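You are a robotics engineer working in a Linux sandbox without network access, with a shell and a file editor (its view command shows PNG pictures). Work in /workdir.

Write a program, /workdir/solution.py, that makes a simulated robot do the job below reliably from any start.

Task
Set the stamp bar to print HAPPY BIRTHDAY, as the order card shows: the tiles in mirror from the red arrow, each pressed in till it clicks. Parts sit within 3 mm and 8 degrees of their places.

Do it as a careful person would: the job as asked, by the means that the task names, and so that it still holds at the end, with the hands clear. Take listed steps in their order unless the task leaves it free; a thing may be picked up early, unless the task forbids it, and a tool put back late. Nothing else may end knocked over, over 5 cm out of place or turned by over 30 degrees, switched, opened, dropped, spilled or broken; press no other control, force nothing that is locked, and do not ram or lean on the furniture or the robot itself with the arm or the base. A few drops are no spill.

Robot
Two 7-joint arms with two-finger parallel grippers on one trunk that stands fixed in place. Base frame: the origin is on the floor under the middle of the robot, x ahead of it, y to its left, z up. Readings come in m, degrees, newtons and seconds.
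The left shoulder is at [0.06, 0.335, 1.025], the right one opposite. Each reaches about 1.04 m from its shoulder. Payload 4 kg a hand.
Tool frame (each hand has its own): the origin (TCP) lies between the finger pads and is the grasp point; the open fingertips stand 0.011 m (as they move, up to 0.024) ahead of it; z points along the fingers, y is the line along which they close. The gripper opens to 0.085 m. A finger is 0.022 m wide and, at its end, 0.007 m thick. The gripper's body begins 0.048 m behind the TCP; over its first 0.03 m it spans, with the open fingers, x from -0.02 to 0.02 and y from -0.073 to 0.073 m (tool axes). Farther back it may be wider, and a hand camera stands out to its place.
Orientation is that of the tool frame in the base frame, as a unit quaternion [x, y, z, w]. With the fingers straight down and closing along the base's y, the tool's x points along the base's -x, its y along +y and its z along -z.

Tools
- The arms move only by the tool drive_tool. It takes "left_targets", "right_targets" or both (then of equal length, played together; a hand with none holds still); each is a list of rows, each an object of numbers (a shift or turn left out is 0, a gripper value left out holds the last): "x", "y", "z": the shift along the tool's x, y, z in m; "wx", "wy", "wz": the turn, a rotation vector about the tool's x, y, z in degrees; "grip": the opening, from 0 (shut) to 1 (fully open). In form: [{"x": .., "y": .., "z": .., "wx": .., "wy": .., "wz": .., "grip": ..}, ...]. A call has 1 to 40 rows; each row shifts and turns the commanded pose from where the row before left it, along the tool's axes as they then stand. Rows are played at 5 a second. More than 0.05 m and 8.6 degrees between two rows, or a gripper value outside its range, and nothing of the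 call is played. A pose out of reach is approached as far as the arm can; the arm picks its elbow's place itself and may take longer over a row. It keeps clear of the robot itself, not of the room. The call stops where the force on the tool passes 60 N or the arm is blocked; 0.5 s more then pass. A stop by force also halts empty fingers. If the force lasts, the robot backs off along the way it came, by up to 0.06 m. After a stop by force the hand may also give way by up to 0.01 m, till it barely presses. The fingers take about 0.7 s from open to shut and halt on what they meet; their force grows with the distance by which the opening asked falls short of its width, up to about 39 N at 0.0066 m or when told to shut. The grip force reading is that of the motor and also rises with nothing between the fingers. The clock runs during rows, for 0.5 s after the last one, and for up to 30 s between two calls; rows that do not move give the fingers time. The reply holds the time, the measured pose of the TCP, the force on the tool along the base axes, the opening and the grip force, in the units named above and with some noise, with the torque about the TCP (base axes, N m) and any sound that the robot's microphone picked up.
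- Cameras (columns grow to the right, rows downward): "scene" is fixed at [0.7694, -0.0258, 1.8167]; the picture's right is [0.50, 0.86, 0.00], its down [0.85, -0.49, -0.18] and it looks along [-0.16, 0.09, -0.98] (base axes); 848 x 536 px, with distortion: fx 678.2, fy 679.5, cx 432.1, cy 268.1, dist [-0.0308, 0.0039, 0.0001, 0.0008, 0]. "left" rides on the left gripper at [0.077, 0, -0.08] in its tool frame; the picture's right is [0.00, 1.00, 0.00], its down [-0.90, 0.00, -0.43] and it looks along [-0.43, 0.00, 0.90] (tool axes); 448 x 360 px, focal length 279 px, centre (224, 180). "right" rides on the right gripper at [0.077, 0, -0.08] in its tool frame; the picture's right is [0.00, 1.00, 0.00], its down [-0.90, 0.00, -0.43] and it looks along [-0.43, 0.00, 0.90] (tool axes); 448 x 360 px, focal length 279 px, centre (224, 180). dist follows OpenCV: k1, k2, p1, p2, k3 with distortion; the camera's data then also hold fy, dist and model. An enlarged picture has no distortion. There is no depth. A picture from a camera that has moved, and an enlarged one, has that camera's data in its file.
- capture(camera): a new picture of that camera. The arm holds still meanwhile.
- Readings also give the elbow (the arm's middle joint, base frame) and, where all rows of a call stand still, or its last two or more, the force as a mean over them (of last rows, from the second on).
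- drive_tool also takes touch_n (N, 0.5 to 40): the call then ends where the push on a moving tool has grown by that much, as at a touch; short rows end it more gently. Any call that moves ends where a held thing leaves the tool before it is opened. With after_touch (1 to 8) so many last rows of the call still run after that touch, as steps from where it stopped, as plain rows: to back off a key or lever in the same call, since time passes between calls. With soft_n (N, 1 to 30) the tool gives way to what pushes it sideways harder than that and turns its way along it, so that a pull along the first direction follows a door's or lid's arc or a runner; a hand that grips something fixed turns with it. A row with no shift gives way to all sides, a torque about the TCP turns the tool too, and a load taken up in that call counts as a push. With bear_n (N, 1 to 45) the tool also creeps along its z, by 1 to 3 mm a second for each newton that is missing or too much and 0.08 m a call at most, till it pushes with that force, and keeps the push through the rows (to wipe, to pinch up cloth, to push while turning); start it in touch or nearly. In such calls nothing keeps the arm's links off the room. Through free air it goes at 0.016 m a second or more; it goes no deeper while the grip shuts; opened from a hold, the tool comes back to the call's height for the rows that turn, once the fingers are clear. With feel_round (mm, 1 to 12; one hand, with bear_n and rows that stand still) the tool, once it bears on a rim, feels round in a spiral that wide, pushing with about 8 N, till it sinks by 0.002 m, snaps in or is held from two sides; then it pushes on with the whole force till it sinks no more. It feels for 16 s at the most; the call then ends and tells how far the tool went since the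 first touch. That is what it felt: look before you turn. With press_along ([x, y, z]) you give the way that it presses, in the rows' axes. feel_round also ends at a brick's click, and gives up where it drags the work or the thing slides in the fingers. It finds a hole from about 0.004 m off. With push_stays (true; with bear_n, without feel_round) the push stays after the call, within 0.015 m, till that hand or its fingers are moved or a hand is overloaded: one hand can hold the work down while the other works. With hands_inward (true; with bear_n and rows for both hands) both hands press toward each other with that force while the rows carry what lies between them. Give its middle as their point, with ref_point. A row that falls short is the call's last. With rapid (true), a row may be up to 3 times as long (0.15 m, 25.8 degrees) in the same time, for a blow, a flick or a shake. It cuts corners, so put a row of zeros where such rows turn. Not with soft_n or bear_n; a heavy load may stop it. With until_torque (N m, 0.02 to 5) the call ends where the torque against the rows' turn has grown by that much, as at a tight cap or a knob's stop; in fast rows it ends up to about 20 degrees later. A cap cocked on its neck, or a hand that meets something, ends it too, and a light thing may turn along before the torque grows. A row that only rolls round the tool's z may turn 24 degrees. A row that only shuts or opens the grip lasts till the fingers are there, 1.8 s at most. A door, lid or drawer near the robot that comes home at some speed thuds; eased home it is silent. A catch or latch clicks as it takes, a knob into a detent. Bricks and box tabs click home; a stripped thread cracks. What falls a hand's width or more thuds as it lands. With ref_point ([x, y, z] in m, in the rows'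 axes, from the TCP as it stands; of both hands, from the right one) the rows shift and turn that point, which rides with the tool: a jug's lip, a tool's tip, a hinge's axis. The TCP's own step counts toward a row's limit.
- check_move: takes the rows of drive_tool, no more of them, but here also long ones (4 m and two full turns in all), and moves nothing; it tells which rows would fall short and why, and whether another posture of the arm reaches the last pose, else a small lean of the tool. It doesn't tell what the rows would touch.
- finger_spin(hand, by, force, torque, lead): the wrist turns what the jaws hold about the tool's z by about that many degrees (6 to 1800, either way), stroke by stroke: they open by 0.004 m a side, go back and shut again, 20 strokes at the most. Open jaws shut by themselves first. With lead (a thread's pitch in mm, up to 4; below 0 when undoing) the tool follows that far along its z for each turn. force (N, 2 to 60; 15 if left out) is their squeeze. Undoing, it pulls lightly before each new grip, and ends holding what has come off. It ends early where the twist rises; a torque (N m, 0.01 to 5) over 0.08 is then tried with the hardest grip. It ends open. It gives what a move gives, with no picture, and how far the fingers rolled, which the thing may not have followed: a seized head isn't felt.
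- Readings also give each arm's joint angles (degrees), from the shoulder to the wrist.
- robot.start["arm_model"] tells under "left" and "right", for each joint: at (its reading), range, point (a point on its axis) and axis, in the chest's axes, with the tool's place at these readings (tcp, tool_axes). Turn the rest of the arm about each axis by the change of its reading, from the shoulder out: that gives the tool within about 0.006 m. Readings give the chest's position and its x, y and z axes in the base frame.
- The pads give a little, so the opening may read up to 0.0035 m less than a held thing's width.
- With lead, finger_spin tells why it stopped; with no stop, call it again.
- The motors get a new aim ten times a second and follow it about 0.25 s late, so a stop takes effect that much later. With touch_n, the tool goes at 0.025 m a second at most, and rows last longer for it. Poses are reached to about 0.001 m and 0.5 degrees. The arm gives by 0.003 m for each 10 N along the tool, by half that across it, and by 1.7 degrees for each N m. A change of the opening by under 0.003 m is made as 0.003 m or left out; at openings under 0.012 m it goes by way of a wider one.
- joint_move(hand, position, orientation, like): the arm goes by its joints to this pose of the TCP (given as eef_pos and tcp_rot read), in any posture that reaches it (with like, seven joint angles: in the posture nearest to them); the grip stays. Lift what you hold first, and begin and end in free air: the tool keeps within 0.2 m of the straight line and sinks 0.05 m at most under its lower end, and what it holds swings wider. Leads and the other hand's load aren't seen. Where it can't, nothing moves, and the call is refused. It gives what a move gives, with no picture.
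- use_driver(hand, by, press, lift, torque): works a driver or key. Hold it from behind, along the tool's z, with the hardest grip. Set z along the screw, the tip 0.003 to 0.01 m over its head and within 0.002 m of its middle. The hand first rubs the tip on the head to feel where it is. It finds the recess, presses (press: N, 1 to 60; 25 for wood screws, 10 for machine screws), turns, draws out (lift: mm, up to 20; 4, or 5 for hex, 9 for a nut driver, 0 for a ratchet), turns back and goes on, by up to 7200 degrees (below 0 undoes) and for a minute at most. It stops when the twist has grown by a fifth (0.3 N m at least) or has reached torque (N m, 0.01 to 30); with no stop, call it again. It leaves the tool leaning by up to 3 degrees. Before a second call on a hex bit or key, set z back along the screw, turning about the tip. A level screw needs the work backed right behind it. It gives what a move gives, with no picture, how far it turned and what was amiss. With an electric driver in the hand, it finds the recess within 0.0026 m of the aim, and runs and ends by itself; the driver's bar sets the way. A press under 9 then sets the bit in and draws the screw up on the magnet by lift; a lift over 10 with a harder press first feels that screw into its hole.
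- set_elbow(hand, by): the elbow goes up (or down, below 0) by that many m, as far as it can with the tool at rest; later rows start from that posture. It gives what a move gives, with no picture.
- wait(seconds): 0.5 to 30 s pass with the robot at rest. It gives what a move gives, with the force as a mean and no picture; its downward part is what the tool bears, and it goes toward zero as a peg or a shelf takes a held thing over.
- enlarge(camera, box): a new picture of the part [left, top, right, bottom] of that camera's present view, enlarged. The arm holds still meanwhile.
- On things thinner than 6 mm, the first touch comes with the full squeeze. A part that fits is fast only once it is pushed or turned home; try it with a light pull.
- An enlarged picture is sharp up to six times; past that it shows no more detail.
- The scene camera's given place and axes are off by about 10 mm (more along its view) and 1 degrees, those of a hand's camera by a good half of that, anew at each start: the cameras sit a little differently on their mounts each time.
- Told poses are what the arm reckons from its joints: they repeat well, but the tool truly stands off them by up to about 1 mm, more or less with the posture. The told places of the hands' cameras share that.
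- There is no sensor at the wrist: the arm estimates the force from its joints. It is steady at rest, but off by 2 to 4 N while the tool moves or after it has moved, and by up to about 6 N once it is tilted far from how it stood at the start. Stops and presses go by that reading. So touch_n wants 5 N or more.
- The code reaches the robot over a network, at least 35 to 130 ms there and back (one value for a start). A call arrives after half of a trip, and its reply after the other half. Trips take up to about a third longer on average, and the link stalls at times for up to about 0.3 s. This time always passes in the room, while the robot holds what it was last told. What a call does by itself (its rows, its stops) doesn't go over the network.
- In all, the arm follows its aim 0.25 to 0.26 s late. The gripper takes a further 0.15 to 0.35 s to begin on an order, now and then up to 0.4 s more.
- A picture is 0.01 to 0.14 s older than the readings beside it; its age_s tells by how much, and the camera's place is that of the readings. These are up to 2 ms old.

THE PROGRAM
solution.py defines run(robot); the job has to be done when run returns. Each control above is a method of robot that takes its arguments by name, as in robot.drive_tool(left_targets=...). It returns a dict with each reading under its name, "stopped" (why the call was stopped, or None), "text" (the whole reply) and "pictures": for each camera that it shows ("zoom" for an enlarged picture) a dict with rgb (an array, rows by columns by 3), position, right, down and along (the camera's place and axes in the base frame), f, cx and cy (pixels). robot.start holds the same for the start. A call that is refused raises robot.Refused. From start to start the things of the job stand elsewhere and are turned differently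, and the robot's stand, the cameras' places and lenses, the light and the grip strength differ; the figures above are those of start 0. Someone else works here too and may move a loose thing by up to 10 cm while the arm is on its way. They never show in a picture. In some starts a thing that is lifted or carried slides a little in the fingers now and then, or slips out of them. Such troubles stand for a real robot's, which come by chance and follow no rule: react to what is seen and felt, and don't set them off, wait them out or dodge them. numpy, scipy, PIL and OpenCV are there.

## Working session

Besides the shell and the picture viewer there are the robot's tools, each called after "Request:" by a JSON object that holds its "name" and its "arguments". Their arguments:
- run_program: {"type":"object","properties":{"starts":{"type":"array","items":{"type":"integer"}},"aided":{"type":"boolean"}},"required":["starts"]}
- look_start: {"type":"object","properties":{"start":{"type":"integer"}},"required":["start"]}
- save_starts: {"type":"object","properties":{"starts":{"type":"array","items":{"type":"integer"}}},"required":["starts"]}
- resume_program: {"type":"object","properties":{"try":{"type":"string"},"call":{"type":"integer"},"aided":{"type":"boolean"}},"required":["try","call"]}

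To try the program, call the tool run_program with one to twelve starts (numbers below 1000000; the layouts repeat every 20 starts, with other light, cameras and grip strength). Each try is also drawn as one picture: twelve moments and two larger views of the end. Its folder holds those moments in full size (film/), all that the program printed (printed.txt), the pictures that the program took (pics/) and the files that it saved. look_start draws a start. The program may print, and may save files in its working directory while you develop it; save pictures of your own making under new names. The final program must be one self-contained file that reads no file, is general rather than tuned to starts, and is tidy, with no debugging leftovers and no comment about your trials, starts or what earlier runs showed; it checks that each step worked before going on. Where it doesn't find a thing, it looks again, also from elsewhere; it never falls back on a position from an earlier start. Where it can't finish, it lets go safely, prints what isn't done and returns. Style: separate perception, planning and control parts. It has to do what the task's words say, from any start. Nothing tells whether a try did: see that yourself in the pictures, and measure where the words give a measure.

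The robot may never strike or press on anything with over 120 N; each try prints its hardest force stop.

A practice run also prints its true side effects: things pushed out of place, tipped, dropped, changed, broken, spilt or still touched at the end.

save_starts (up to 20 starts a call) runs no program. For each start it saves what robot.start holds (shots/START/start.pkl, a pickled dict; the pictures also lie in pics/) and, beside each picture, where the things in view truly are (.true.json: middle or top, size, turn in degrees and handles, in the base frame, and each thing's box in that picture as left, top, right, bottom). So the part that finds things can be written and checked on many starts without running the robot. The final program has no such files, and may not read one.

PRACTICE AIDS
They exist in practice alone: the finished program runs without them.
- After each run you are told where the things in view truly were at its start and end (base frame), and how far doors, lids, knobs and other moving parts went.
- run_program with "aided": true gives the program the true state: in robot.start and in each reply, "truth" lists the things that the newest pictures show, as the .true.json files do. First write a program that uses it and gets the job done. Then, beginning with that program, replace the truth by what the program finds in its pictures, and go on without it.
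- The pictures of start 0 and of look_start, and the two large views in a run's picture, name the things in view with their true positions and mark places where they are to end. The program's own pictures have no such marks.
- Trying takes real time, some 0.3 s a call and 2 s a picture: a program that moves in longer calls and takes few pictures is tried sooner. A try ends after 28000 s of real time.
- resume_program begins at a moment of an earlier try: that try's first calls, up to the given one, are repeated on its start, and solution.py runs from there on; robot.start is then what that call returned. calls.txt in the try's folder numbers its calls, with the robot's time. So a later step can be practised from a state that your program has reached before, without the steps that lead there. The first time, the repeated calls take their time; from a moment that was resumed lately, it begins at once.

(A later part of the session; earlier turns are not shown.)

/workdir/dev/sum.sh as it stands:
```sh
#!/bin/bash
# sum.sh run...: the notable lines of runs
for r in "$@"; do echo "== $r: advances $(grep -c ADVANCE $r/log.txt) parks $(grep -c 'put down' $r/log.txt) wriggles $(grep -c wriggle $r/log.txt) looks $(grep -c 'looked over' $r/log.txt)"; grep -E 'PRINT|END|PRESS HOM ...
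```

Request:
{"name": "run_program", "arguments": {"starts": [210,211,212,213,214,215,216,217,218,219,223,228]}}

```text
start 210: the program ran to its end; ended at 993 s after 577 calls; force stops 0; side effects: none; picture: runs/031_start210/film.png
truly, at the start (base frame, m): stamp bar middle [0.6, 0.03, 0.769], turned -90.0 degrees; stamp tile middle [0.541, 0.16, 0.771], turned 26.0 degrees; stamp tile middle [0.722, 0.136, 0.771], turned 162.0 degrees; stamp tile middle [0.536, -0.375, 0.771], turned 76.0 degrees; stamp tile middle [0.676, -0.301, 0.771], turned -28.0 degrees; stamp tile middle [0.456, -0.082, 0.773], turned 139.0 degrees; stamp tile middle [0.584, -0.386, 0.771], turned -176.0 degrees; stamp tile middle [0.687, 0.318, 0.771], turned 110.0 degrees; stamp tile middle [0.542, 0.051, 0.771], turned 148.0 degrees; stamp tile middle [0.461, -0.132, 0.773], turned 50.0 degrees; stamp tile middle [0.47, -0.022, 0.773], turned 147.0 degrees; stamp tile middle [0.437, 0.121, 0.773], turned 76.0 degrees; stamp tile middle [0.608, 0.22, 0.77], turned 44.0 degrees; stamp tile middle [0.453, 0.207, 0.771], turned -163.0 degrees; stamp tile middle [0.547, -0.065, 0.771], turned -109.0 degrees; stamp tile middle [0.55, -0.307, 0.777], turned -90.0 degrees
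truly, at the end (base frame, m): stamp bar middle [0.6, 0.031, 0.769], turned -90.0 degrees; stamp tile middle [0.601, -0.109, 0.783], turned 90.0 degrees; stamp tile middle [0.6, 0.15, 0.783], turned -90.0 degrees; stamp tile middle [0.601, -0.066, 0.783], turned -90.0 degrees; stamp tile middle [0.601, -0.044, 0.783], turned -90.0 degrees; stamp tile middle [0.6, -0.023, 0.783], turned -90.0 degrees; stamp tile middle [0.6, -0.001, 0.783], turned -90.0 degrees; stamp tile middle [0.6, 0.02, 0.783], turned -90.0 degrees; stamp tile middle [0.6, 0.042, 0.783], turned -90.0 degrees; stamp tile middle [0.6, 0.064, 0.783], turned -90.0 degrees; stamp tile middle [0.6, 0.085, 0.783], turned -90.0 degrees; stamp tile middle [0.6, 0.107, 0.783], turned 90.0 degrees; stamp tile middle [0.6, 0.128, 0.783], turned -90.0 degrees; stamp tile middle [0.601, -0.088, 0.783], turned -90.0 degrees; stamp tile middle [0.6, 0.172, 0.783], turned -90.0 degrees; stamp tile middle [0.478, 0.27, 0.777], turned -91.0 degrees
truly, parts that move: spray bottle trigger turns from 0 (shut) to 20 (open) degrees: -0 at the start, -0 to -0 on the way, -0 at the end
The bar is set: every tile has been pressed home.

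start 211: the program ran to its end; ended at 988 s after 543 calls; force stops 0; side effects: none; picture: runs/031_start211/film.png
truly, at the start (base frame, m): stamp bar middle [0.485, -0.118, 0.769], turned -87.0 degrees; stamp tile middle [0.341, 0.164, 0.771], turned -34.0 degrees; stamp tile middle [0.559, 0.285, 0.771], turned -32.0 degrees; stamp tile middle [0.354, -0.406, 0.773], turned -92.0 degrees; stamp tile middle [0.353, -0.194, 0.772], turned 75.0 degrees; stamp tile middle [0.366, -0.518, 0.771], turned 120.0 degrees; stamp tile middle [0.566, -0.227, 0.771], turned -18.0 degrees; stamp tile middle [0.338, -0.126, 0.771], turned -136.0 degrees; stamp tile middle [0.525, 0.359, 0.771], turned 0.0 degrees; stamp tile middle [0.407, -0.268, 0.773], turned -92.0 degrees; stamp tile middle [0.578, -0.357, 0.771], turned 140.0 degrees; stamp tile middle [0.381, 0.342, 0.771], turned 172.0 degrees; stamp tile middle [0.398, 0.293, 0.771], turned 157.0 degrees; stamp tile middle [0.618, -0.006, 0.771], turned 108.0 degrees; stamp tile middle [0.372, -0.06, 0.773], turned -169.0 degrees; spray bottle trigger middle [0.678, -0.458, 0.985], turned to -0.0 degrees (shut 0.0, open 20.0)
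truly, at the end (base frame, m): stamp bar middle [0.486, -0.119, 0.769], turned -87.0 degrees; stamp tile middle [0.493, -0.259, 0.783], turned -87.0 degrees; stamp tile middle [0.492, -0.237, 0.783], turned -87.0 degrees; stamp tile middle [0.49, -0.194, 0.783], turned -87.0 degrees; stamp tile middle [0.491, -0.216, 0.783], turned -87.0 degrees; stamp tile middle [0.479, 0.021, 0.783], turned -87.0 degrees; stamp tile middle [0.487, -0.151, 0.783], turned -88.0 degrees; stamp tile middle [0.486, -0.13, 0.783], turned -87.0 degrees; stamp tile middle [0.485, -0.108, 0.783], turned -87.0 degrees; stamp tile middle [0.484, -0.086, 0.783], turned -87.0 degrees; stamp tile middle [0.483, -0.065, 0.783], turned -87.0 degrees; stamp tile middle [0.482, -0.043, 0.783], turned 93.0 degrees; stamp tile middle [0.481, -0.022, 0.783], turned -87.0 degrees; stamp tile middle [0.48, 0.0, 0.783], turned -87.0 degrees; stamp tile middle [0.489, -0.173, 0.783], turned -87.0 degrees; stamp tile middle [0.45, -0.457, 0.777], turned -90.0 degrees
truly, parts that move: spray bottle trigger turns from 0 (shut) to 20 (open) degrees: -0 at the start, -0 to -0 on the way, -0 at the end; turntable plate turns from 0 (shut) to 360 (open) degrees: -0 at the start, -0 to -0 on the way, -0 at the end
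The bar is set: every tile has been pressed home.

start 212: the program ran to its end; ended at 810 s after 502 calls; force stops 0; side effects: none; picture: runs/031_start212/film.png
truly, at the start (base frame, m): stamp bar middle [0.674, -0.037, 0.769], turned -94.0 degrees; stamp tile middle [0.723, 0.26, 0.771], turned -176.0 degrees; stamp tile middle [0.512, 0.37, 0.771], turned 143.0 degrees; stamp tile middle [0.818, -0.264, 0.771], turned -90.0 degrees; stamp tile middle [0.486, -0.252, 0.771], turned -162.0 degrees; stamp tile middle [0.574, -0.21, 0.771], turned -100.0 degrees; stamp tile middle [0.646, -0.441, 0.771], turned -67.0 degrees; stamp tile middle [0.489, -0.01, 0.771], turned -85.0 degrees; stamp tile middle [0.596, 0.408, 0.771], turned -164.0 degrees; stamp tile middle [0.504, -0.182, 0.772], turned -68.0 degrees; stamp tile middle [0.557, 0.004, 0.773], turned 22.0 degrees; stamp tile middle [0.521, 0.161, 0.772], turned -107.0 degrees; stamp tile middle [0.608, 0.071, 0.771], turned 86.0 degrees; stamp tile middle [0.581, 0.13, 0.773], turned -170.0 degrees; stamp tile middle [0.59, -0.116, 0.772], turned -111.0 degrees; stamp tile middle [0.542, 0.213, 0.777], turned -90.0 degrees
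truly, at the end (base frame, m): stamp bar middle [0.674, -0.038, 0.769], turned -94.0 degrees; stamp tile middle [0.679, 0.037, 0.783], turned 86.0 degrees; stamp tile middle [0.682, 0.08, 0.783], turned -94.0 degrees; stamp tile middle [0.669, -0.114, 0.783], turned -94.0 degrees; stamp tile middle [0.668, -0.135, 0.783], turned -94.0 degrees; stamp tile middle [0.67, -0.092, 0.783], turned -94.0 degrees; stamp tile middle [0.672, -0.071, 0.783], turned -94.0 degrees; stamp tile middle [0.673, -0.049, 0.783], turned -94.0 degrees; stamp tile middle [0.675, -0.027, 0.783], turned -94.0 degrees; stamp tile middle [0.676, -0.006, 0.783], turned -94.0 degrees; stamp tile middle [0.677, 0.016, 0.783], turned -94.0 degrees; stamp tile middle [0.665, -0.178, 0.783], turned 86.0 degrees; stamp tile middle [0.68, 0.059, 0.783], turned -94.0 degrees; stamp tile middle [0.666, -0.157, 0.783], turned -94.0 degrees; stamp tile middle [0.683, 0.102, 0.783], turned -94.0 degrees; stamp tile middle [0.6, -0.357, 0.777], turned -90.0 degrees
truly, parts that move: spray bottle trigger turns from 0 (shut) to 20 (open) degrees: -0 at the start, -0 to -0 on the way, -0 at the end; turntable plate turns from 0 (shut) to 360 (open) degrees: -0 at the start, -0 to -0 on the way, -0 at the end
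The bar is set: every tile has been pressed home.

start 213: the program ran to its end; ended at 958 s after 558 calls; force stops 0; side effects: none; picture: runs/031_start213/film.png
truly, at the start (base frame, m): stamp bar middle [0.621, 0.089, 0.769], turned -92.0 degrees; stamp tile middle [0.466, 0.212, 0.773], turned -93.0 degrees; stamp tile middle [0.694, 0.503, 0.771], turned 176.0 degrees; stamp tile middle [0.659, -0.119, 0.771], turned -164.0 degrees; stamp tile middle [0.668, -0.27, 0.771], turned 14.0 degrees; stamp tile middle [0.513, -0.029, 0.773], turned -96.0 degrees; stamp tile middle [0.453, -0.075, 0.772], turned 28.0 degrees; stamp tile middle [0.554, 0.185, 0.771], turned 124.0 degrees; stamp tile middle [0.457, 0.48, 0.771], turned -101.0 degrees; stamp tile middle [0.552, 0.095, 0.77], turned -4.0 degrees; stamp tile middle [0.539, -0.32, 0.771], turned 78.0 degrees; stamp tile middle [0.524, 0.245, 0.773], turned -64.0 degrees; stamp tile middle [0.667, 0.299, 0.771], turned 6.0 degrees; stamp tile middle [0.492, 0.131, 0.773], turned 97.0 degrees; stamp tile middle [0.723, -0.185, 0.771], turned 12.0 degrees; stamp tile middle [0.492, 0.313, 0.777], turned -90.0 degrees
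truly, at the end (base frame, m): stamp bar middle [0.618, 0.09, 0.769], turned -93.0 degrees; stamp tile middle [0.611, -0.05, 0.783], turned -92.0 degrees; stamp tile middle [0.623, 0.209, 0.783], turned -93.0 degrees; stamp tile middle [0.613, -0.007, 0.783], turned -93.0 degrees; stamp tile middle [0.614, 0.014, 0.783], turned -93.0 degrees; stamp tile middle [0.615, 0.036, 0.783], turned -92.0 degrees; stamp tile middle [0.616, 0.058, 0.783], turned -93.0 degrees; stamp tile middle [0.617, 0.079, 0.783], turned -93.0 degrees; stamp tile middle [0.618, 0.101, 0.783], turned -93.0 degrees; stamp tile middle [0.619, 0.122, 0.783], turned -93.0 degrees; stamp tile middle [0.62, 0.144, 0.783], turned -93.0 degrees; stamp tile middle [0.621, 0.166, 0.783], turned 87.0 degrees; stamp tile middle [0.622, 0.187, 0.783], turned -93.0 degrees; stamp tile middle [0.612, -0.029, 0.783], turned -92.0 degrees; stamp tile middle [0.624, 0.23, 0.783], turned -93.0 degrees; stamp tile middle [0.492, 0.313, 0.777], turned -90.0 degrees
truly, parts that move: spray bottle trigger turns from 0 (shut) to 20 (open) degrees: -0 at the start, -0 to -0 on the way, -0 at the end; turntable plate turns from 0 (shut) to 360 (open) degrees: -0 at the start, -0 to -0 on the way, -0 at the end
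slot 5 (Y): the tile is not where it was
The bar is set: every tile has been pressed home.

start 214: the program ran to its end; ended at 935 s after 555 calls; force stops 0; side effects: none; picture: runs/031_start214/film.png
truly, at the start (base frame, m): stamp bar middle [0.622, -0.038, 0.769], turned -92.0 degrees; stamp tile middle [0.511, 0.029, 0.773], turned -81.0 degrees; stamp tile middle [0.505, 0.4, 0.771], turned 158.0 degrees; stamp tile middle [0.518, -0.173, 0.771], turned -95.0 degrees; stamp tile middle [0.498, -0.428, 0.771], turned -74.0 degrees; stamp tile middle [0.477, -0.138, 0.773], turned -119.0 degrees; stamp tile middle [0.676, -0.316, 0.771], turned 39.0 degrees; stamp tile middle [0.547, -0.07, 0.771], turned -61.0 degrees; stamp tile middle [0.669, 0.258, 0.771], turned -78.0 degrees; stamp tile middle [0.468, -0.034, 0.773], turned 40.0 degrees; stamp tile middle [0.562, -0.444, 0.771], turned 137.0 degrees; stamp tile middle [0.556, 0.371, 0.771], turned -93.0 degrees; stamp tile middle [0.541, 0.102, 0.773], turned -49.0 degrees; stamp tile middle [0.752, 0.095, 0.771], turned -73.0 degrees; stamp tile middle [0.435, -0.276, 0.77], turned -21.0 degrees; stamp tile middle [0.492, 0.213, 0.777], turned -90.0 degrees
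truly, at the end (base frame, m): stamp bar middle [0.622, -0.035, 0.769], turned -92.0 degrees; stamp tile middle [0.618, -0.176, 0.783], turned 88.0 degrees; stamp tile middle [0.618, -0.154, 0.783], turned -92.0 degrees; stamp tile middle [0.62, -0.111, 0.783], turned -92.0 degrees; stamp tile middle [0.619, -0.132, 0.783], turned -92.0 degrees; stamp tile middle [0.62, -0.089, 0.783], turned -92.0 degrees; stamp tile middle [0.622, -0.046, 0.783], turned -92.0 degrees; stamp tile middle [0.622, -0.024, 0.783], turned -92.0 degrees; stamp tile middle [0.623, -0.003, 0.783], turned -92.0 degrees; stamp tile middle [0.623, 0.019, 0.783], turned -92.0 degrees; stamp tile middle [0.624, 0.04, 0.783], turned -92.0 degrees; stamp tile middle [0.625, 0.062, 0.783], turned -92.0 degrees; stamp tile middle [0.625, 0.084, 0.783], turned -92.0 degrees; stamp tile middle [0.626, 0.105, 0.783], turned -92.0 degrees; stamp tile middle [0.55, -0.357, 0.777], turned -90.0 degrees; letter holder middle [0.55, -0.305, 0.765], turned -90.0 degrees
truly, parts that move: spray bottle trigger turns from 0 (shut) to 20 (open) degrees: -0 at the start, -0 to -0 on the way, -0 at the end
The bar is set: every tile has been pressed home.

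start 215: the program ran to its end; ended at 930 s after 532 calls; force stops 0; side effects: none; picture: runs/031_start215/film.png
truly, at the start (base frame, m): stamp bar middle [0.509, 0.08, 0.769], turned -88.0 degrees; stamp tile middle [0.358, 0.157, 0.771], turned -83.0 degrees; stamp tile middle [0.591, 0.432, 0.771], turned 1.0 degrees; stamp tile middle [0.414, -0.341, 0.771], turned -132.0 degrees; stamp tile middle [0.462, -0.342, 0.771], turned -97.0 degrees; stamp tile middle [0.356, -0.082, 0.771], turned 25.0 degrees; stamp tile middle [0.353, -0.33, 0.771], turned 83.0 degrees; stamp tile middle [0.417, 0.202, 0.773], turned -15.0 degrees; stamp tile middle [0.445, 0.5, 0.771], turned 155.0 degrees; stamp tile middle [0.379, 0.005, 0.773], turned -48.0 degrees; stamp tile middle [0.568, -0.045, 0.771], turned -6.0 degrees; stamp tile middle [0.36, 0.232, 0.773], turned -68.0 degrees; stamp tile middle [0.684, 0.181, 0.771], turned 19.0 degrees; stamp tile middle [0.498, 0.52, 0.771], turned 178.0 degrees; stamp tile middle [0.522, -0.32, 0.771], turned 31.0 degrees; spray bottle middle [0.66, -0.29, 0.895], turned -120.0 degrees
truly, at the end (base frame, m): stamp bar middle [0.509, 0.083, 0.769], turned -88.0 degrees; stamp tile middle [0.513, -0.057, 0.783], turned -88.0 degrees; stamp tile middle [0.506, 0.202, 0.783], turned -88.0 degrees; stamp tile middle [0.512, -0.014, 0.783], turned -88.0 degrees; stamp tile middle [0.512, 0.008, 0.783], turned -89.0 degrees; stamp tile middle [0.511, 0.029, 0.783], turned -88.0 degrees; stamp tile middle [0.51, 0.051, 0.783], turned -88.0 degrees; stamp tile middle [0.51, 0.073, 0.783], turned -88.0 degrees; stamp tile middle [0.509, 0.094, 0.783], turned 92.0 degrees; stamp tile middle [0.509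, 0.116, 0.783], turned -88.0 degrees; stamp tile middle [0.508, 0.137, 0.783], turned -88.0 degrees; stamp tile middle [0.507, 0.159, 0.783], turned -89.0 degrees; stamp tile middle [0.507, 0.181, 0.783], turned -88.0 degrees; stamp tile middle [0.513, -0.035, 0.783], turned -88.0 degrees; stamp tile middle [0.505, 0.224, 0.783], turned -88.0 degrees; stamp tile middle [0.45, 0.365, 0.777], turned -90.0 degrees
truly, parts that move: spray bottle trigger turns from 0 (shut) to 20 (open) degrees: -0 at the start, -0 to -0 on the way, -0 at the end; turntable plate turns from 0 (shut) to 360 (open) degrees: -0 at the start, -0 to -0 on the way, -0 at the end
The bar is set: every tile has been pressed home.

start 216: the program ran to its end; ended at 835 s after 526 calls; force stops 0; side effects: none; picture: runs/031_start216/film.png
truly, at the start (base frame, m): stamp bar middle [0.485, 0.046, 0.769], turned -86.0 degrees; stamp tile middle [0.574, 0.365, 0.771], turned 167.0 degrees; stamp tile middle [0.505, 0.435, 0.771], turned -12.0 degrees; stamp tile middle [0.406, -0.076, 0.773], turned -178.0 degrees; stamp tile middle [0.345, -0.373, 0.771], turned -117.0 degrees; stamp tile middle [0.56, -0.082, 0.771], turned 69.0 degrees; stamp tile middle [0.476, -0.241, 0.777], turned 91.0 degrees; stamp tile middle [0.401, 0.081, 0.773], turned -157.0 degrees; stamp tile middle [0.419, 0.206, 0.773], turned 162.0 degrees; stamp tile middle [0.575, -0.373, 0.771], turned -176.0 degrees; stamp tile middle [0.357, -0.166, 0.771], turned 155.0 degrees; stamp tile middle [0.496, 0.493, 0.771], turned -109.0 degrees; stamp tile middle [0.35, 0.192, 0.771], turned 112.0 degrees; stamp tile middle [0.34, 0.273, 0.771], turned 55.0 degrees; stamp tile middle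 [0.351, -0.259, 0.771], turned -113.0 degrees; spray bottle trigger middle [0.678, -0.308, 0.985], turned to -0.0 degrees (shut 0.0, open 20.0)
truly, at the end (base frame, m): stamp bar middle [0.486, 0.044, 0.769], turned -86.0 degrees; stamp tile middle [0.481, 0.119, 0.783], turned 94.0 degrees; stamp tile middle [0.495, -0.075, 0.783], turned -86.0 degrees; stamp tile middle [0.493, -0.053, 0.783], turned -86.0 degrees; stamp tile middle [0.492, -0.032, 0.783], turned -86.0 degrees; stamp tile middle [0.476, 0.184, 0.783], turned -86.0 degrees; stamp tile middle [0.489, 0.011, 0.783], turned -86.0 degrees; stamp tile middle [0.487, 0.033, 0.783], turned -87.0 degrees; stamp tile middle [0.485, 0.054, 0.783], turned 94.0 degrees; stamp tile middle [0.484, 0.076, 0.783], turned -86.0 degrees; stamp tile middle [0.482, 0.097, 0.783], turned -86.0 degrees; stamp tile middle [0.496, -0.096, 0.783], turned 94.0 degrees; stamp tile middle [0.479, 0.141, 0.783], turned -86.0 degrees; stamp tile middle [0.477, 0.162, 0.783], turned -86.0 degrees; stamp tile middle [0.49, -0.01, 0.783], turned -86.0 degrees; stamp tile middle [0.45, 0.315, 0.777], turned -90.0 degrees
truly, parts that move: spray bottle trigger turns from 0 (shut) to 20 (open) degrees: -0 at the start, -0 to -0 on the way, -0 at the end
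The bar is set: every tile has been pressed home.

start 217: the program ran to its end; ended at 907 s after 527 calls; force stops 0; side effects: none; picture: runs/031_start217/film.png
truly, at the start (base frame, m): stamp bar middle [0.51, -0.023, 0.769], turned -90.0 degrees; stamp tile middle [0.411, 0.404, 0.771], turned -58.0 degrees; stamp tile middle [0.456, 0.053, 0.773], turned -134.0 degrees; stamp tile middle [0.614, -0.29, 0.771], turned -37.0 degrees; stamp tile middle [0.359, -0.209, 0.771], turned 20.0 degrees; stamp tile middle [0.377, -0.14, 0.773], turned -2.0 degrees; stamp tile middle [0.361, -0.351, 0.773], turned -86.0 degrees; stamp tile middle [0.359, 0.037, 0.77], turned -2.0 degrees; stamp tile middle [0.45, 0.113, 0.773], turned 156.0 degrees; stamp tile middle [0.452, -0.151, 0.772], turned -37.0 degrees; stamp tile middle [0.497, -0.446, 0.771], turned -59.0 degrees; stamp tile middle [0.428, -0.014, 0.773], turned -158.0 degrees; stamp tile middle [0.352, 0.413, 0.771], turned -25.0 degrees; stamp tile middle [0.621, 0.378, 0.771], turned 94.0 degrees; stamp tile middle [0.564, -0.163, 0.771], turned -174.0 degrees; spray bottle trigger middle [0.678, -0.358, 0.985], turned to -0.0 degrees (shut 0.0, open 20.0)
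truly, at the end (base frame, m): stamp bar middle [0.511, -0.023, 0.769], turned -89.0 degrees; stamp tile middle [0.513, -0.164, 0.783], turned -89.0 degrees; stamp tile middle [0.512, -0.142, 0.783], turned -89.0 degrees; stamp tile middle [0.512, -0.099, 0.783], turned -90.0 degrees; stamp tile middle [0.512, -0.12, 0.783], turned -89.0 degrees; stamp tile middle [0.512, -0.077, 0.783], turned -89.0 degrees; stamp tile middle [0.511, -0.056, 0.783], turned -89.0 degrees; stamp tile middle [0.511, -0.034, 0.783], turned -89.0 degrees; stamp tile middle [0.511, -0.012, 0.783], turned 91.0 degrees; stamp tile middle [0.511, 0.009, 0.783], turned -89.0 degrees; stamp tile middle [0.511, 0.031, 0.783], turned -89.0 degrees; stamp tile middle [0.51, 0.052, 0.783], turned -89.0 degrees; stamp tile middle [0.51, 0.074, 0.783], turned -89.0 degrees; stamp tile middle [0.51, 0.096, 0.783], turned -89.0 degrees; stamp tile middle [0.51, 0.117, 0.783], turned -89.0 degrees; stamp tile middle [0.461, -0.379, 0.777], turned -86.0 degrees
truly, parts that move: spray bottle trigger turns from 0 (shut) to 20 (open) degrees: -0 at the start, -0 to -0 on the way, -0 at the end
slot 12 (D): the tile is not where it was
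The bar is set: every tile has been pressed home.

start 218: the program ran to its end; ended at 826 s after 491 calls; force stops 0; side effects: none; picture: runs/031_start218/film.png
truly, at the start (base frame, m): stamp bar middle [0.618, 0.04, 0.769], turned -92.0 degrees; stamp tile middle [0.673, 0.37, 0.771], turned 6.0 degrees; stamp tile middle [0.496, 0.448, 0.771], turned -90.0 degrees; stamp tile middle [0.614, -0.36, 0.771], turned -44.0 degrees; stamp tile middle [0.452, -0.13, 0.771], turned 28.0 degrees; stamp tile middle [0.468, -0.017, 0.773], turned 11.0 degrees; stamp tile middle [0.506, -0.104, 0.773], turned -116.0 degrees; stamp tile middle [0.47, 0.027, 0.773], turned -177.0 degrees; stamp tile middle [0.468, 0.2, 0.773], turned -72.0 degrees; stamp tile middle [0.675, -0.306, 0.771], turned 127.0 degrees; stamp tile middle [0.527, -0.374, 0.771], turned 154.0 degrees; stamp tile middle [0.561, 0.464, 0.771], turned -135.0 degrees; stamp tile middle [0.505, 0.119, 0.773], turned -120.0 degrees; stamp tile middle [0.528, 0.033, 0.773], turned 68.0 degrees; stamp tile middle [0.74, -0.235, 0.771], turned 114.0 degrees; order card middle [0.497, 0.031, 0.761], turned -90.0 degrees
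truly, at the end (base frame, m): stamp bar middle [0.618, 0.04, 0.769], turned -92.0 degrees; stamp tile middle [0.621, 0.116, 0.783], turned -92.0 degrees; stamp tile middle [0.623, 0.159, 0.783], turned -92.0 degrees; stamp tile middle [0.616, -0.035, 0.783], turned -92.0 degrees; stamp tile middle [0.615, -0.057, 0.783], turned -92.0 degrees; stamp tile middle [0.616, -0.013, 0.783], turned -92.0 degrees; stamp tile middle [0.617, 0.008, 0.783], turned -92.0 degrees; stamp tile middle [0.618, 0.03, 0.783], turned -92.0 degrees; stamp tile middle [0.619, 0.051, 0.783], turned -92.0 degrees; stamp tile middle [0.62, 0.073, 0.783], turned -92.0 degrees; stamp tile middle [0.62, 0.094, 0.783], turned -92.0 degrees; stamp tile middle [0.613, -0.1, 0.783], turned 88.0 degrees; stamp tile middle [0.622, 0.138, 0.783], turned -92.0 degrees; stamp tile middle [0.614, -0.078, 0.783], turned -92.0 degrees; stamp tile middle [0.624, 0.181, 0.783], turned -92.0 degrees; stamp tile middle [0.492, 0.263, 0.777], turned -90.0 degrees
truly, parts that move: spray bottle trigger turns from 0 (shut) to 20 (open) degrees: -0 at the start, -0 to -0 on the way, -0 at the end
The bar is set: every tile has been pressed home.

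start 219: the program ran to its end; ended at 1125 s after 699 calls; force stops 0; side effects: none; picture: runs/031_start219/film.png
truly, at the start (base frame, m): stamp bar middle [0.581, 0.025, 0.769], turned -91.0 degrees; stamp tile middle [0.515, 0.215, 0.773], turned -4.0 degrees; stamp tile middle [0.702, 0.417, 0.771], turned 47.0 degrees; stamp tile middle [0.503, 0.018, 0.773], turned -63.0 degrees; stamp tile middle [0.658, -0.084, 0.771], turned -179.0 degrees; stamp tile middle [0.451, -0.116, 0.772], turned 107.0 degrees; stamp tile middle [0.515, -0.385, 0.771], turned -38.0 degrees; stamp tile middle [0.644, 0.162, 0.771], turned -59.0 degrees; stamp tile middle [0.456, 0.2, 0.771], turned -163.0 degrees; stamp tile middle [0.713, -0.243, 0.771], turned -124.0 degrees; stamp tile middle [0.463, -0.342, 0.771], turned -110.0 degrees; stamp tile middle [0.512, 0.173, 0.773], turned 173.0 degrees; stamp tile middle [0.531, 0.448, 0.771], turned -166.0 degrees; stamp tile middle [0.674, 0.272, 0.771], turned -30.0 degrees; stamp tile middle [0.501, -0.132, 0.773], turned -151.0 degrees; stamp tile middle [0.492, 0.263, 0.777], turned -90.0 degrees
truly, at the end (base frame, m): stamp bar middle [0.592, 0.054, 0.769], turned -90.0 degrees; stamp tile middle [0.592, 0.129, 0.783], turned 90.0 degrees; stamp tile middle [0.592, 0.173, 0.783], turned -90.0 degrees; stamp tile middle [0.591, -0.043, 0.783], turned -90.0 degrees; stamp tile middle [0.591, -0.022, 0.783], turned -90.0 degrees; stamp tile middle [0.592, 0.043, 0.783], turned -90.0 degrees; stamp tile middle [0.592, 0.065, 0.783], turned -90.0 degrees; stamp tile middle [0.592, 0.086, 0.783], turned -90.0 degrees; stamp tile middle [0.592, 0.108, 0.783], turned -90.0 degrees; stamp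 tile middle [0.591, -0.087, 0.783], turned -90.0 degrees; stamp tile middle [0.592, 0.151, 0.783], turned -90.0 degrees; stamp tile middle [0.591, -0.065, 0.783], turned -91.0 degrees; stamp tile middle [0.593, 0.194, 0.783], turned -90.0 degrees; stamp tile middle [0.491, 0.261, 0.777], turned -91.0 degrees; stamp tile middle [0.549, 0.313, 0.777], turned -91.0 degrees; stamp tile middle [0.55, -0.307, 0.777], turned -90.0 degrees
truly, parts that move: spray bottle trigger turns from 0 (shut) to 20 (open) degrees: -0 at the start, -0 to -0 on the way, -0 at the end; turntable plate turns from 0 (shut) to 360 (open) degrees: -0 at the start, -0 to -0 on the way, -0 at the end
slot 2 (A): the tile has left the fingers
The bar is set: every tile has been pressed home.

start 223: the program ran to its end; ended at 984 s after 596 calls; force stops 0; side effects: none; picture: runs/031_start223/film.png
truly, at the start (base frame, m): stamp bar middle [0.574, 0.063, 0.771], turned -64.0 degrees; stamp tile middle [0.666, 0.26, 0.77], turned 77.0 degrees; stamp tile middle [0.483, 0.462, 0.771], turned 0.0 degrees; stamp tile middle [0.834, -0.16, 0.771], turned 36.0 degrees; stamp tile middle [0.65, -0.316, 0.771], turned -160.0 degrees; stamp tile middle [0.486, -0.19, 0.77], turned -31.0 degrees; stamp tile middle [0.53, -0.311, 0.771], turned 104.0 degrees; stamp tile middle [0.632, 0.526, 0.771], turned -164.0 degrees; stamp tile middle [0.74, 0.484, 0.771], turned -92.0 degrees; stamp tile middle [0.711, -0.058, 0.771], turned 132.0 degrees; stamp tile middle [0.589, -0.321, 0.771], turned -58.0 degrees; stamp tile middle [0.49, 0.322, 0.771], turned 132.0 degrees; stamp tile middle [0.805, 0.444, 0.771], turned 75.0 degrees; stamp tile middle [0.704, 0.228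, 0.771], turned 12.0 degrees; stamp tile middle [0.489, -0.159, 0.771], turned 147.0 degrees; order card middle [0.548, 0.08, 0.761], turned -90.0 degrees
truly, at the end (base frame, m): stamp bar middle [0.575, 0.063, 0.771], turned -64.0 degrees; stamp tile middle [0.542, 0.131, 0.785], turned 116.0 degrees; stamp tile middle [0.626, -0.044, 0.785], turned -64.0 degrees; stamp tile middle [0.608, -0.005, 0.785], turned -64.0 degrees; stamp tile middle [0.617, -0.025, 0.785], turned -64.0 degrees; stamp tile middle [0.514, 0.19, 0.785], turned -64.0 degrees; stamp tile middle [0.589, 0.034, 0.785], turned -65.0 degrees; stamp tile middle [0.58, 0.053, 0.785], turned -64.0 degrees; stamp tile middle [0.57, 0.073, 0.785], turned 116.0 degrees; stamp tile middle [0.561, 0.092, 0.785], turned -64.0 degrees; stamp tile middle [0.552, 0.112, 0.785], turned -64.0 degrees; stamp tile middle [0.636, -0.064, 0.785], turned 116.0 degrees; stamp tile middle [0.533, 0.151, 0.785], turned -64.0 degrees; stamp tile middle [0.524, 0.17, 0.785], turned -64.0 degrees; stamp tile middle [0.598, 0.014, 0.785], turned -64.0 degrees; stamp tile middle [0.542, 0.313, 0.777], turned -90.0 degrees
truly, parts that move: spray bottle trigger turns from 0 (shut) to 20 (open) degrees: -0 at the start, -0 to -0 on the way, -0 at the end
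The bar is set: every tile has been pressed home.

start 228: the program ran to its end; ended at 1265 s after 673 calls; force stops 0; side effects: none; picture: runs/031_start228/film.png
truly, at the start (base frame, m): stamp bar middle [0.46, -0.078, 0.769], turned -97.0 degrees; stamp tile middle [0.556, 0.29, 0.771], turned 115.0 degrees; stamp tile middle [0.526, 0.183, 0.771], turned 155.0 degrees; stamp tile middle [0.3, -0.038, 0.771], turned -136.0 degrees; stamp tile middle [0.318, -0.107, 0.773], turned -157.0 degrees; stamp tile middle [0.453, -0.482, 0.771], turned -40.0 degrees; stamp tile middle [0.29, -0.286, 0.771], turned 46.0 degrees; stamp tile middle [0.37, -0.022, 0.773], turned 36.0 degrees; stamp tile middle [0.31, 0.02, 0.772], turned -108.0 degrees; stamp tile middle [0.364, -0.475, 0.771], turned 85.0 degrees; stamp tile middle [0.29, -0.188, 0.771], turned 86.0 degrees; stamp tile middle [0.35, 0.384, 0.771], turned 5.0 degrees; stamp tile middle [0.536, 0.074, 0.771], turned -36.0 degrees; stamp tile middle [0.444, 0.361, 0.771], turned 123.0 degrees; stamp tile middle [0.514, -0.472, 0.771], turned -2.0 degrees; spray bottle trigger middle [0.628, -0.408, 0.985], turned to -0.0 degrees (shut 0.0, open 20.0)
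truly, at the end (base frame, m): stamp bar middle [0.449, -0.048, 0.769], turned -96.0 degrees; stamp tile middle [0.456, 0.028, 0.783], turned 84.0 degrees; stamp tile middle [0.46, 0.071, 0.783], turned -96.0 degrees; stamp tile middle [0.441, -0.123, 0.783], turned -96.0 degrees; stamp tile middle [0.439, -0.144, 0.783], turned -96.0 degrees; stamp tile middle [0.443, -0.101, 0.783], turned -96.0 degrees; stamp tile middle [0.445, -0.08, 0.783], turned -96.0 degrees; stamp tile middle [0.448, -0.058, 0.783], turned -96.0 degrees; stamp tile middle [0.45, -0.037, 0.783], turned -96.0 degrees; stamp tile middle [0.452, -0.015, 0.783], turned -96.0 degrees; stamp tile middle [0.454, 0.006, 0.783], turned -96.0 degrees; stamp tile middle [0.435, -0.187, 0.783], turned -96.0 degrees; stamp tile middle [0.458, 0.049, 0.783], turned -96.0 degrees; stamp tile middle [0.437, -0.166, 0.783], turned -96.0 degrees; stamp tile middle [0.463, 0.092, 0.783], turned -96.0 degrees; spray bottle trigger middle [0.628, -0.408, 0.985], turned to -0.0 degrees (shut 0.0, open 20.0)
truly, parts that move: spray bottle trigger turns from 0 (shut) to 20 (open) degrees: -0 at the start, -0 to -0 on the way, -0 at the end; turntable plate turns from 0 (shut) to 360 (open) degrees: -0 at the start, -0 to -0 on the way, -0 at the end
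The bar is set: every tile has been pressed home.
```

```bash
cd /workdir && cat dev/last.py && python dev/last.py runs/031_start214 runs/031_start219; bash dev/sum.sh runs/031_* | cut -c1-220 | head -120
```

```text
exec(open('/workdir/dev/lib.py').read())
ims=[]
for run in sys.argv[1:]:
    rec=load_rec(run); z=[k for k in range(len(rec)) if rec[k][0]=='enlarge'][-6:]
    for k in z:
        im=np.ascontiguousarray(decoded(rec[k][2])['pictures']['zoom']['rgb'][...,::-1]); cv2.putText(im,f'{run[-3:]}:{k}',(4,24),0,.8,(0,255,255),2); ims.append(im)
mont(ims,'dev/m.png',6,.7)
== runs/031_start210: advances 20 parks 5 wriggles 14 looks 0
[454]  PRESS HOME
[739]  plan None:0.98[0.608 0.221 0.77 ]y140t90 side 1 cost 51.3 PARK [ 0.668 -0.048] ROUGH tilt 18/18 cpu 9.5
[754]  plan None:0.83[0.608 0.221 0.77 ]y171t90 side 1 cost 51.3 PARK [ 0.668 -0.048] ROUGH tilt 18/18 cpu 8.4
[777]  plan None:0.83[ 0.674 -0.056  0.77 ]y33t90 side -1 cost 46.8 PARK [ 0.68  -0.192] ROUGH tilt 0/0 cpu 9.7
[799]  plan None:0.99[ 0.673 -0.055  0.769]y165t90 side -1 cost 46.3 PARK [ 0.68  -0.192] ROUGH tilt 0/0 cpu 9.0
[992] END real 2706 cpu 386
== runs/031_start211: advances 16 parks 1 wriggles 14 looks 0
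[618]  PRESS HOME
[988] END real 2766 cpu 423
== runs/031_start212: advances 16 parks 2 wriggles 14 looks 0
[810] END real 2333 cpu 297
== runs/031_start213: advances 19 parks 4 wriggles 14 looks 1
[437] PRINT slot 5 (Y): the tile is not where it was call 227
[614]  plan None:0.98[0.552 0.095 0.77 ]y60t90 side -1 cost 43.4 PARK [ 0.668 -0.12 ] ROUGH tilt 0/0 cpu 4.5
[629]  plan R:1.14[0.551 0.095 0.768]y-153t91 side -1 cost 43.0 PARK [ 0.668 -0.12 ] ROUGH tilt 0/0 cpu 4.6
[958] END real 2647 cpu 370
== runs/031_start214: advances 19 parks 3 wriggles 14 looks 0
[431]  PRESS HOME
[471]  PRESS HOME
[797]  plan A:1.15[0.754 0.095 0.769]y-74t1 side -1 cost 55.0 PARK [ 0.548 -0.072] ROUGH tilt 48/48 cpu 16.0
[935] END real 2598 cpu 360
== runs/031_start215: advances 17 parks 3 wriggles 14 looks 0
[671]  plan D:0.94[0.684 0.181 0.771]y19t1 side 1 cost 57.3 PARK [ 0.572 -0.144] ROUGH tilt 30/30 cpu 23.9
[707]  plan D:1.13[0.684 0.182 0.771]y19t1 side 1 cost 56.8 PARK [ 0.572 -0.144] ROUGH tilt 30/30 cpu 23.0
[930] END real 2561 cpu 344
== runs/031_start216: advances 15 parks 2 wriggles 15 looks 0
[835] END real 2388 cpu 291
== runs/031_start217: advances 16 parks 1 wriggles 14 looks 1
[595]  plan None:1.00[0.358 0.035 0.769]y136t90 side -1 cost 43.4 PARK [ 0.572 -0.24 ] ROUGH tilt 0/0 cpu 6.6
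[802] PRINT slot 12 (D): the tile is not where it was call 441
[907] END real 2599 cpu 376
== runs/031_start218: advances 15 parks 1 wriggles 15 looks 0
[826] END real 2428 cpu 309
== runs/031_start219: advances 22 parks 6 wriggles 14 looks 1
[128]  FIND BAR AGAIN
[371]   bar 170 NOT SEEN
[371]  FIND BAR AGAIN
[427]   # 198  ['stopped in row 7 (left hand): the held thing left the tool; the commanded pose is now the measured one']
[428] PRINT slot 2 (A): the tile has left the fingers call 199
[929]  PRESS HOME
[975]  plan None:0.95[ 0.659 -0.048  0.77 ]y-113t90 side -1 cost 46.3 PARK [ 0.656 -0.096] ROUGH tilt 0/0 cpu 1.6
[989]  plan A:1.16[ 0.659 -0.049  0.77 ]y-159t90 side -1 cost 42.3 PARK [ 0.668 -0.048] ROUGH tilt 0/0 cpu 0.9
[1125] END real 2934 cpu 391
== runs/031_start223: advances 20 parks 5 wriggles 14 looks 0
[758]  plan D:1.16[0.802 0.444 0.776]y75t1 side 1 cost 50.4 PARK [0.656 0.072] ROUGH tilt 36/36 cpu 7.7
[778]  plan D:1.12[0.805 0.445 0.772]y75t0 side 1 cost 51.9 PARK [0.656 0.072] ROUGH tilt 42/42 cpu 7.5
[900]  PRESS HOME
[984] END real 2597 cpu 315
== runs/031_start228: advances 19 parks 4 wriggles 16 looks 0
[125]  FIND BAR AGAIN
[1170]  FIND BAR AGAIN
[1190]  FIND BAR AGAIN
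[1264] END real 3285 cpu 582
```

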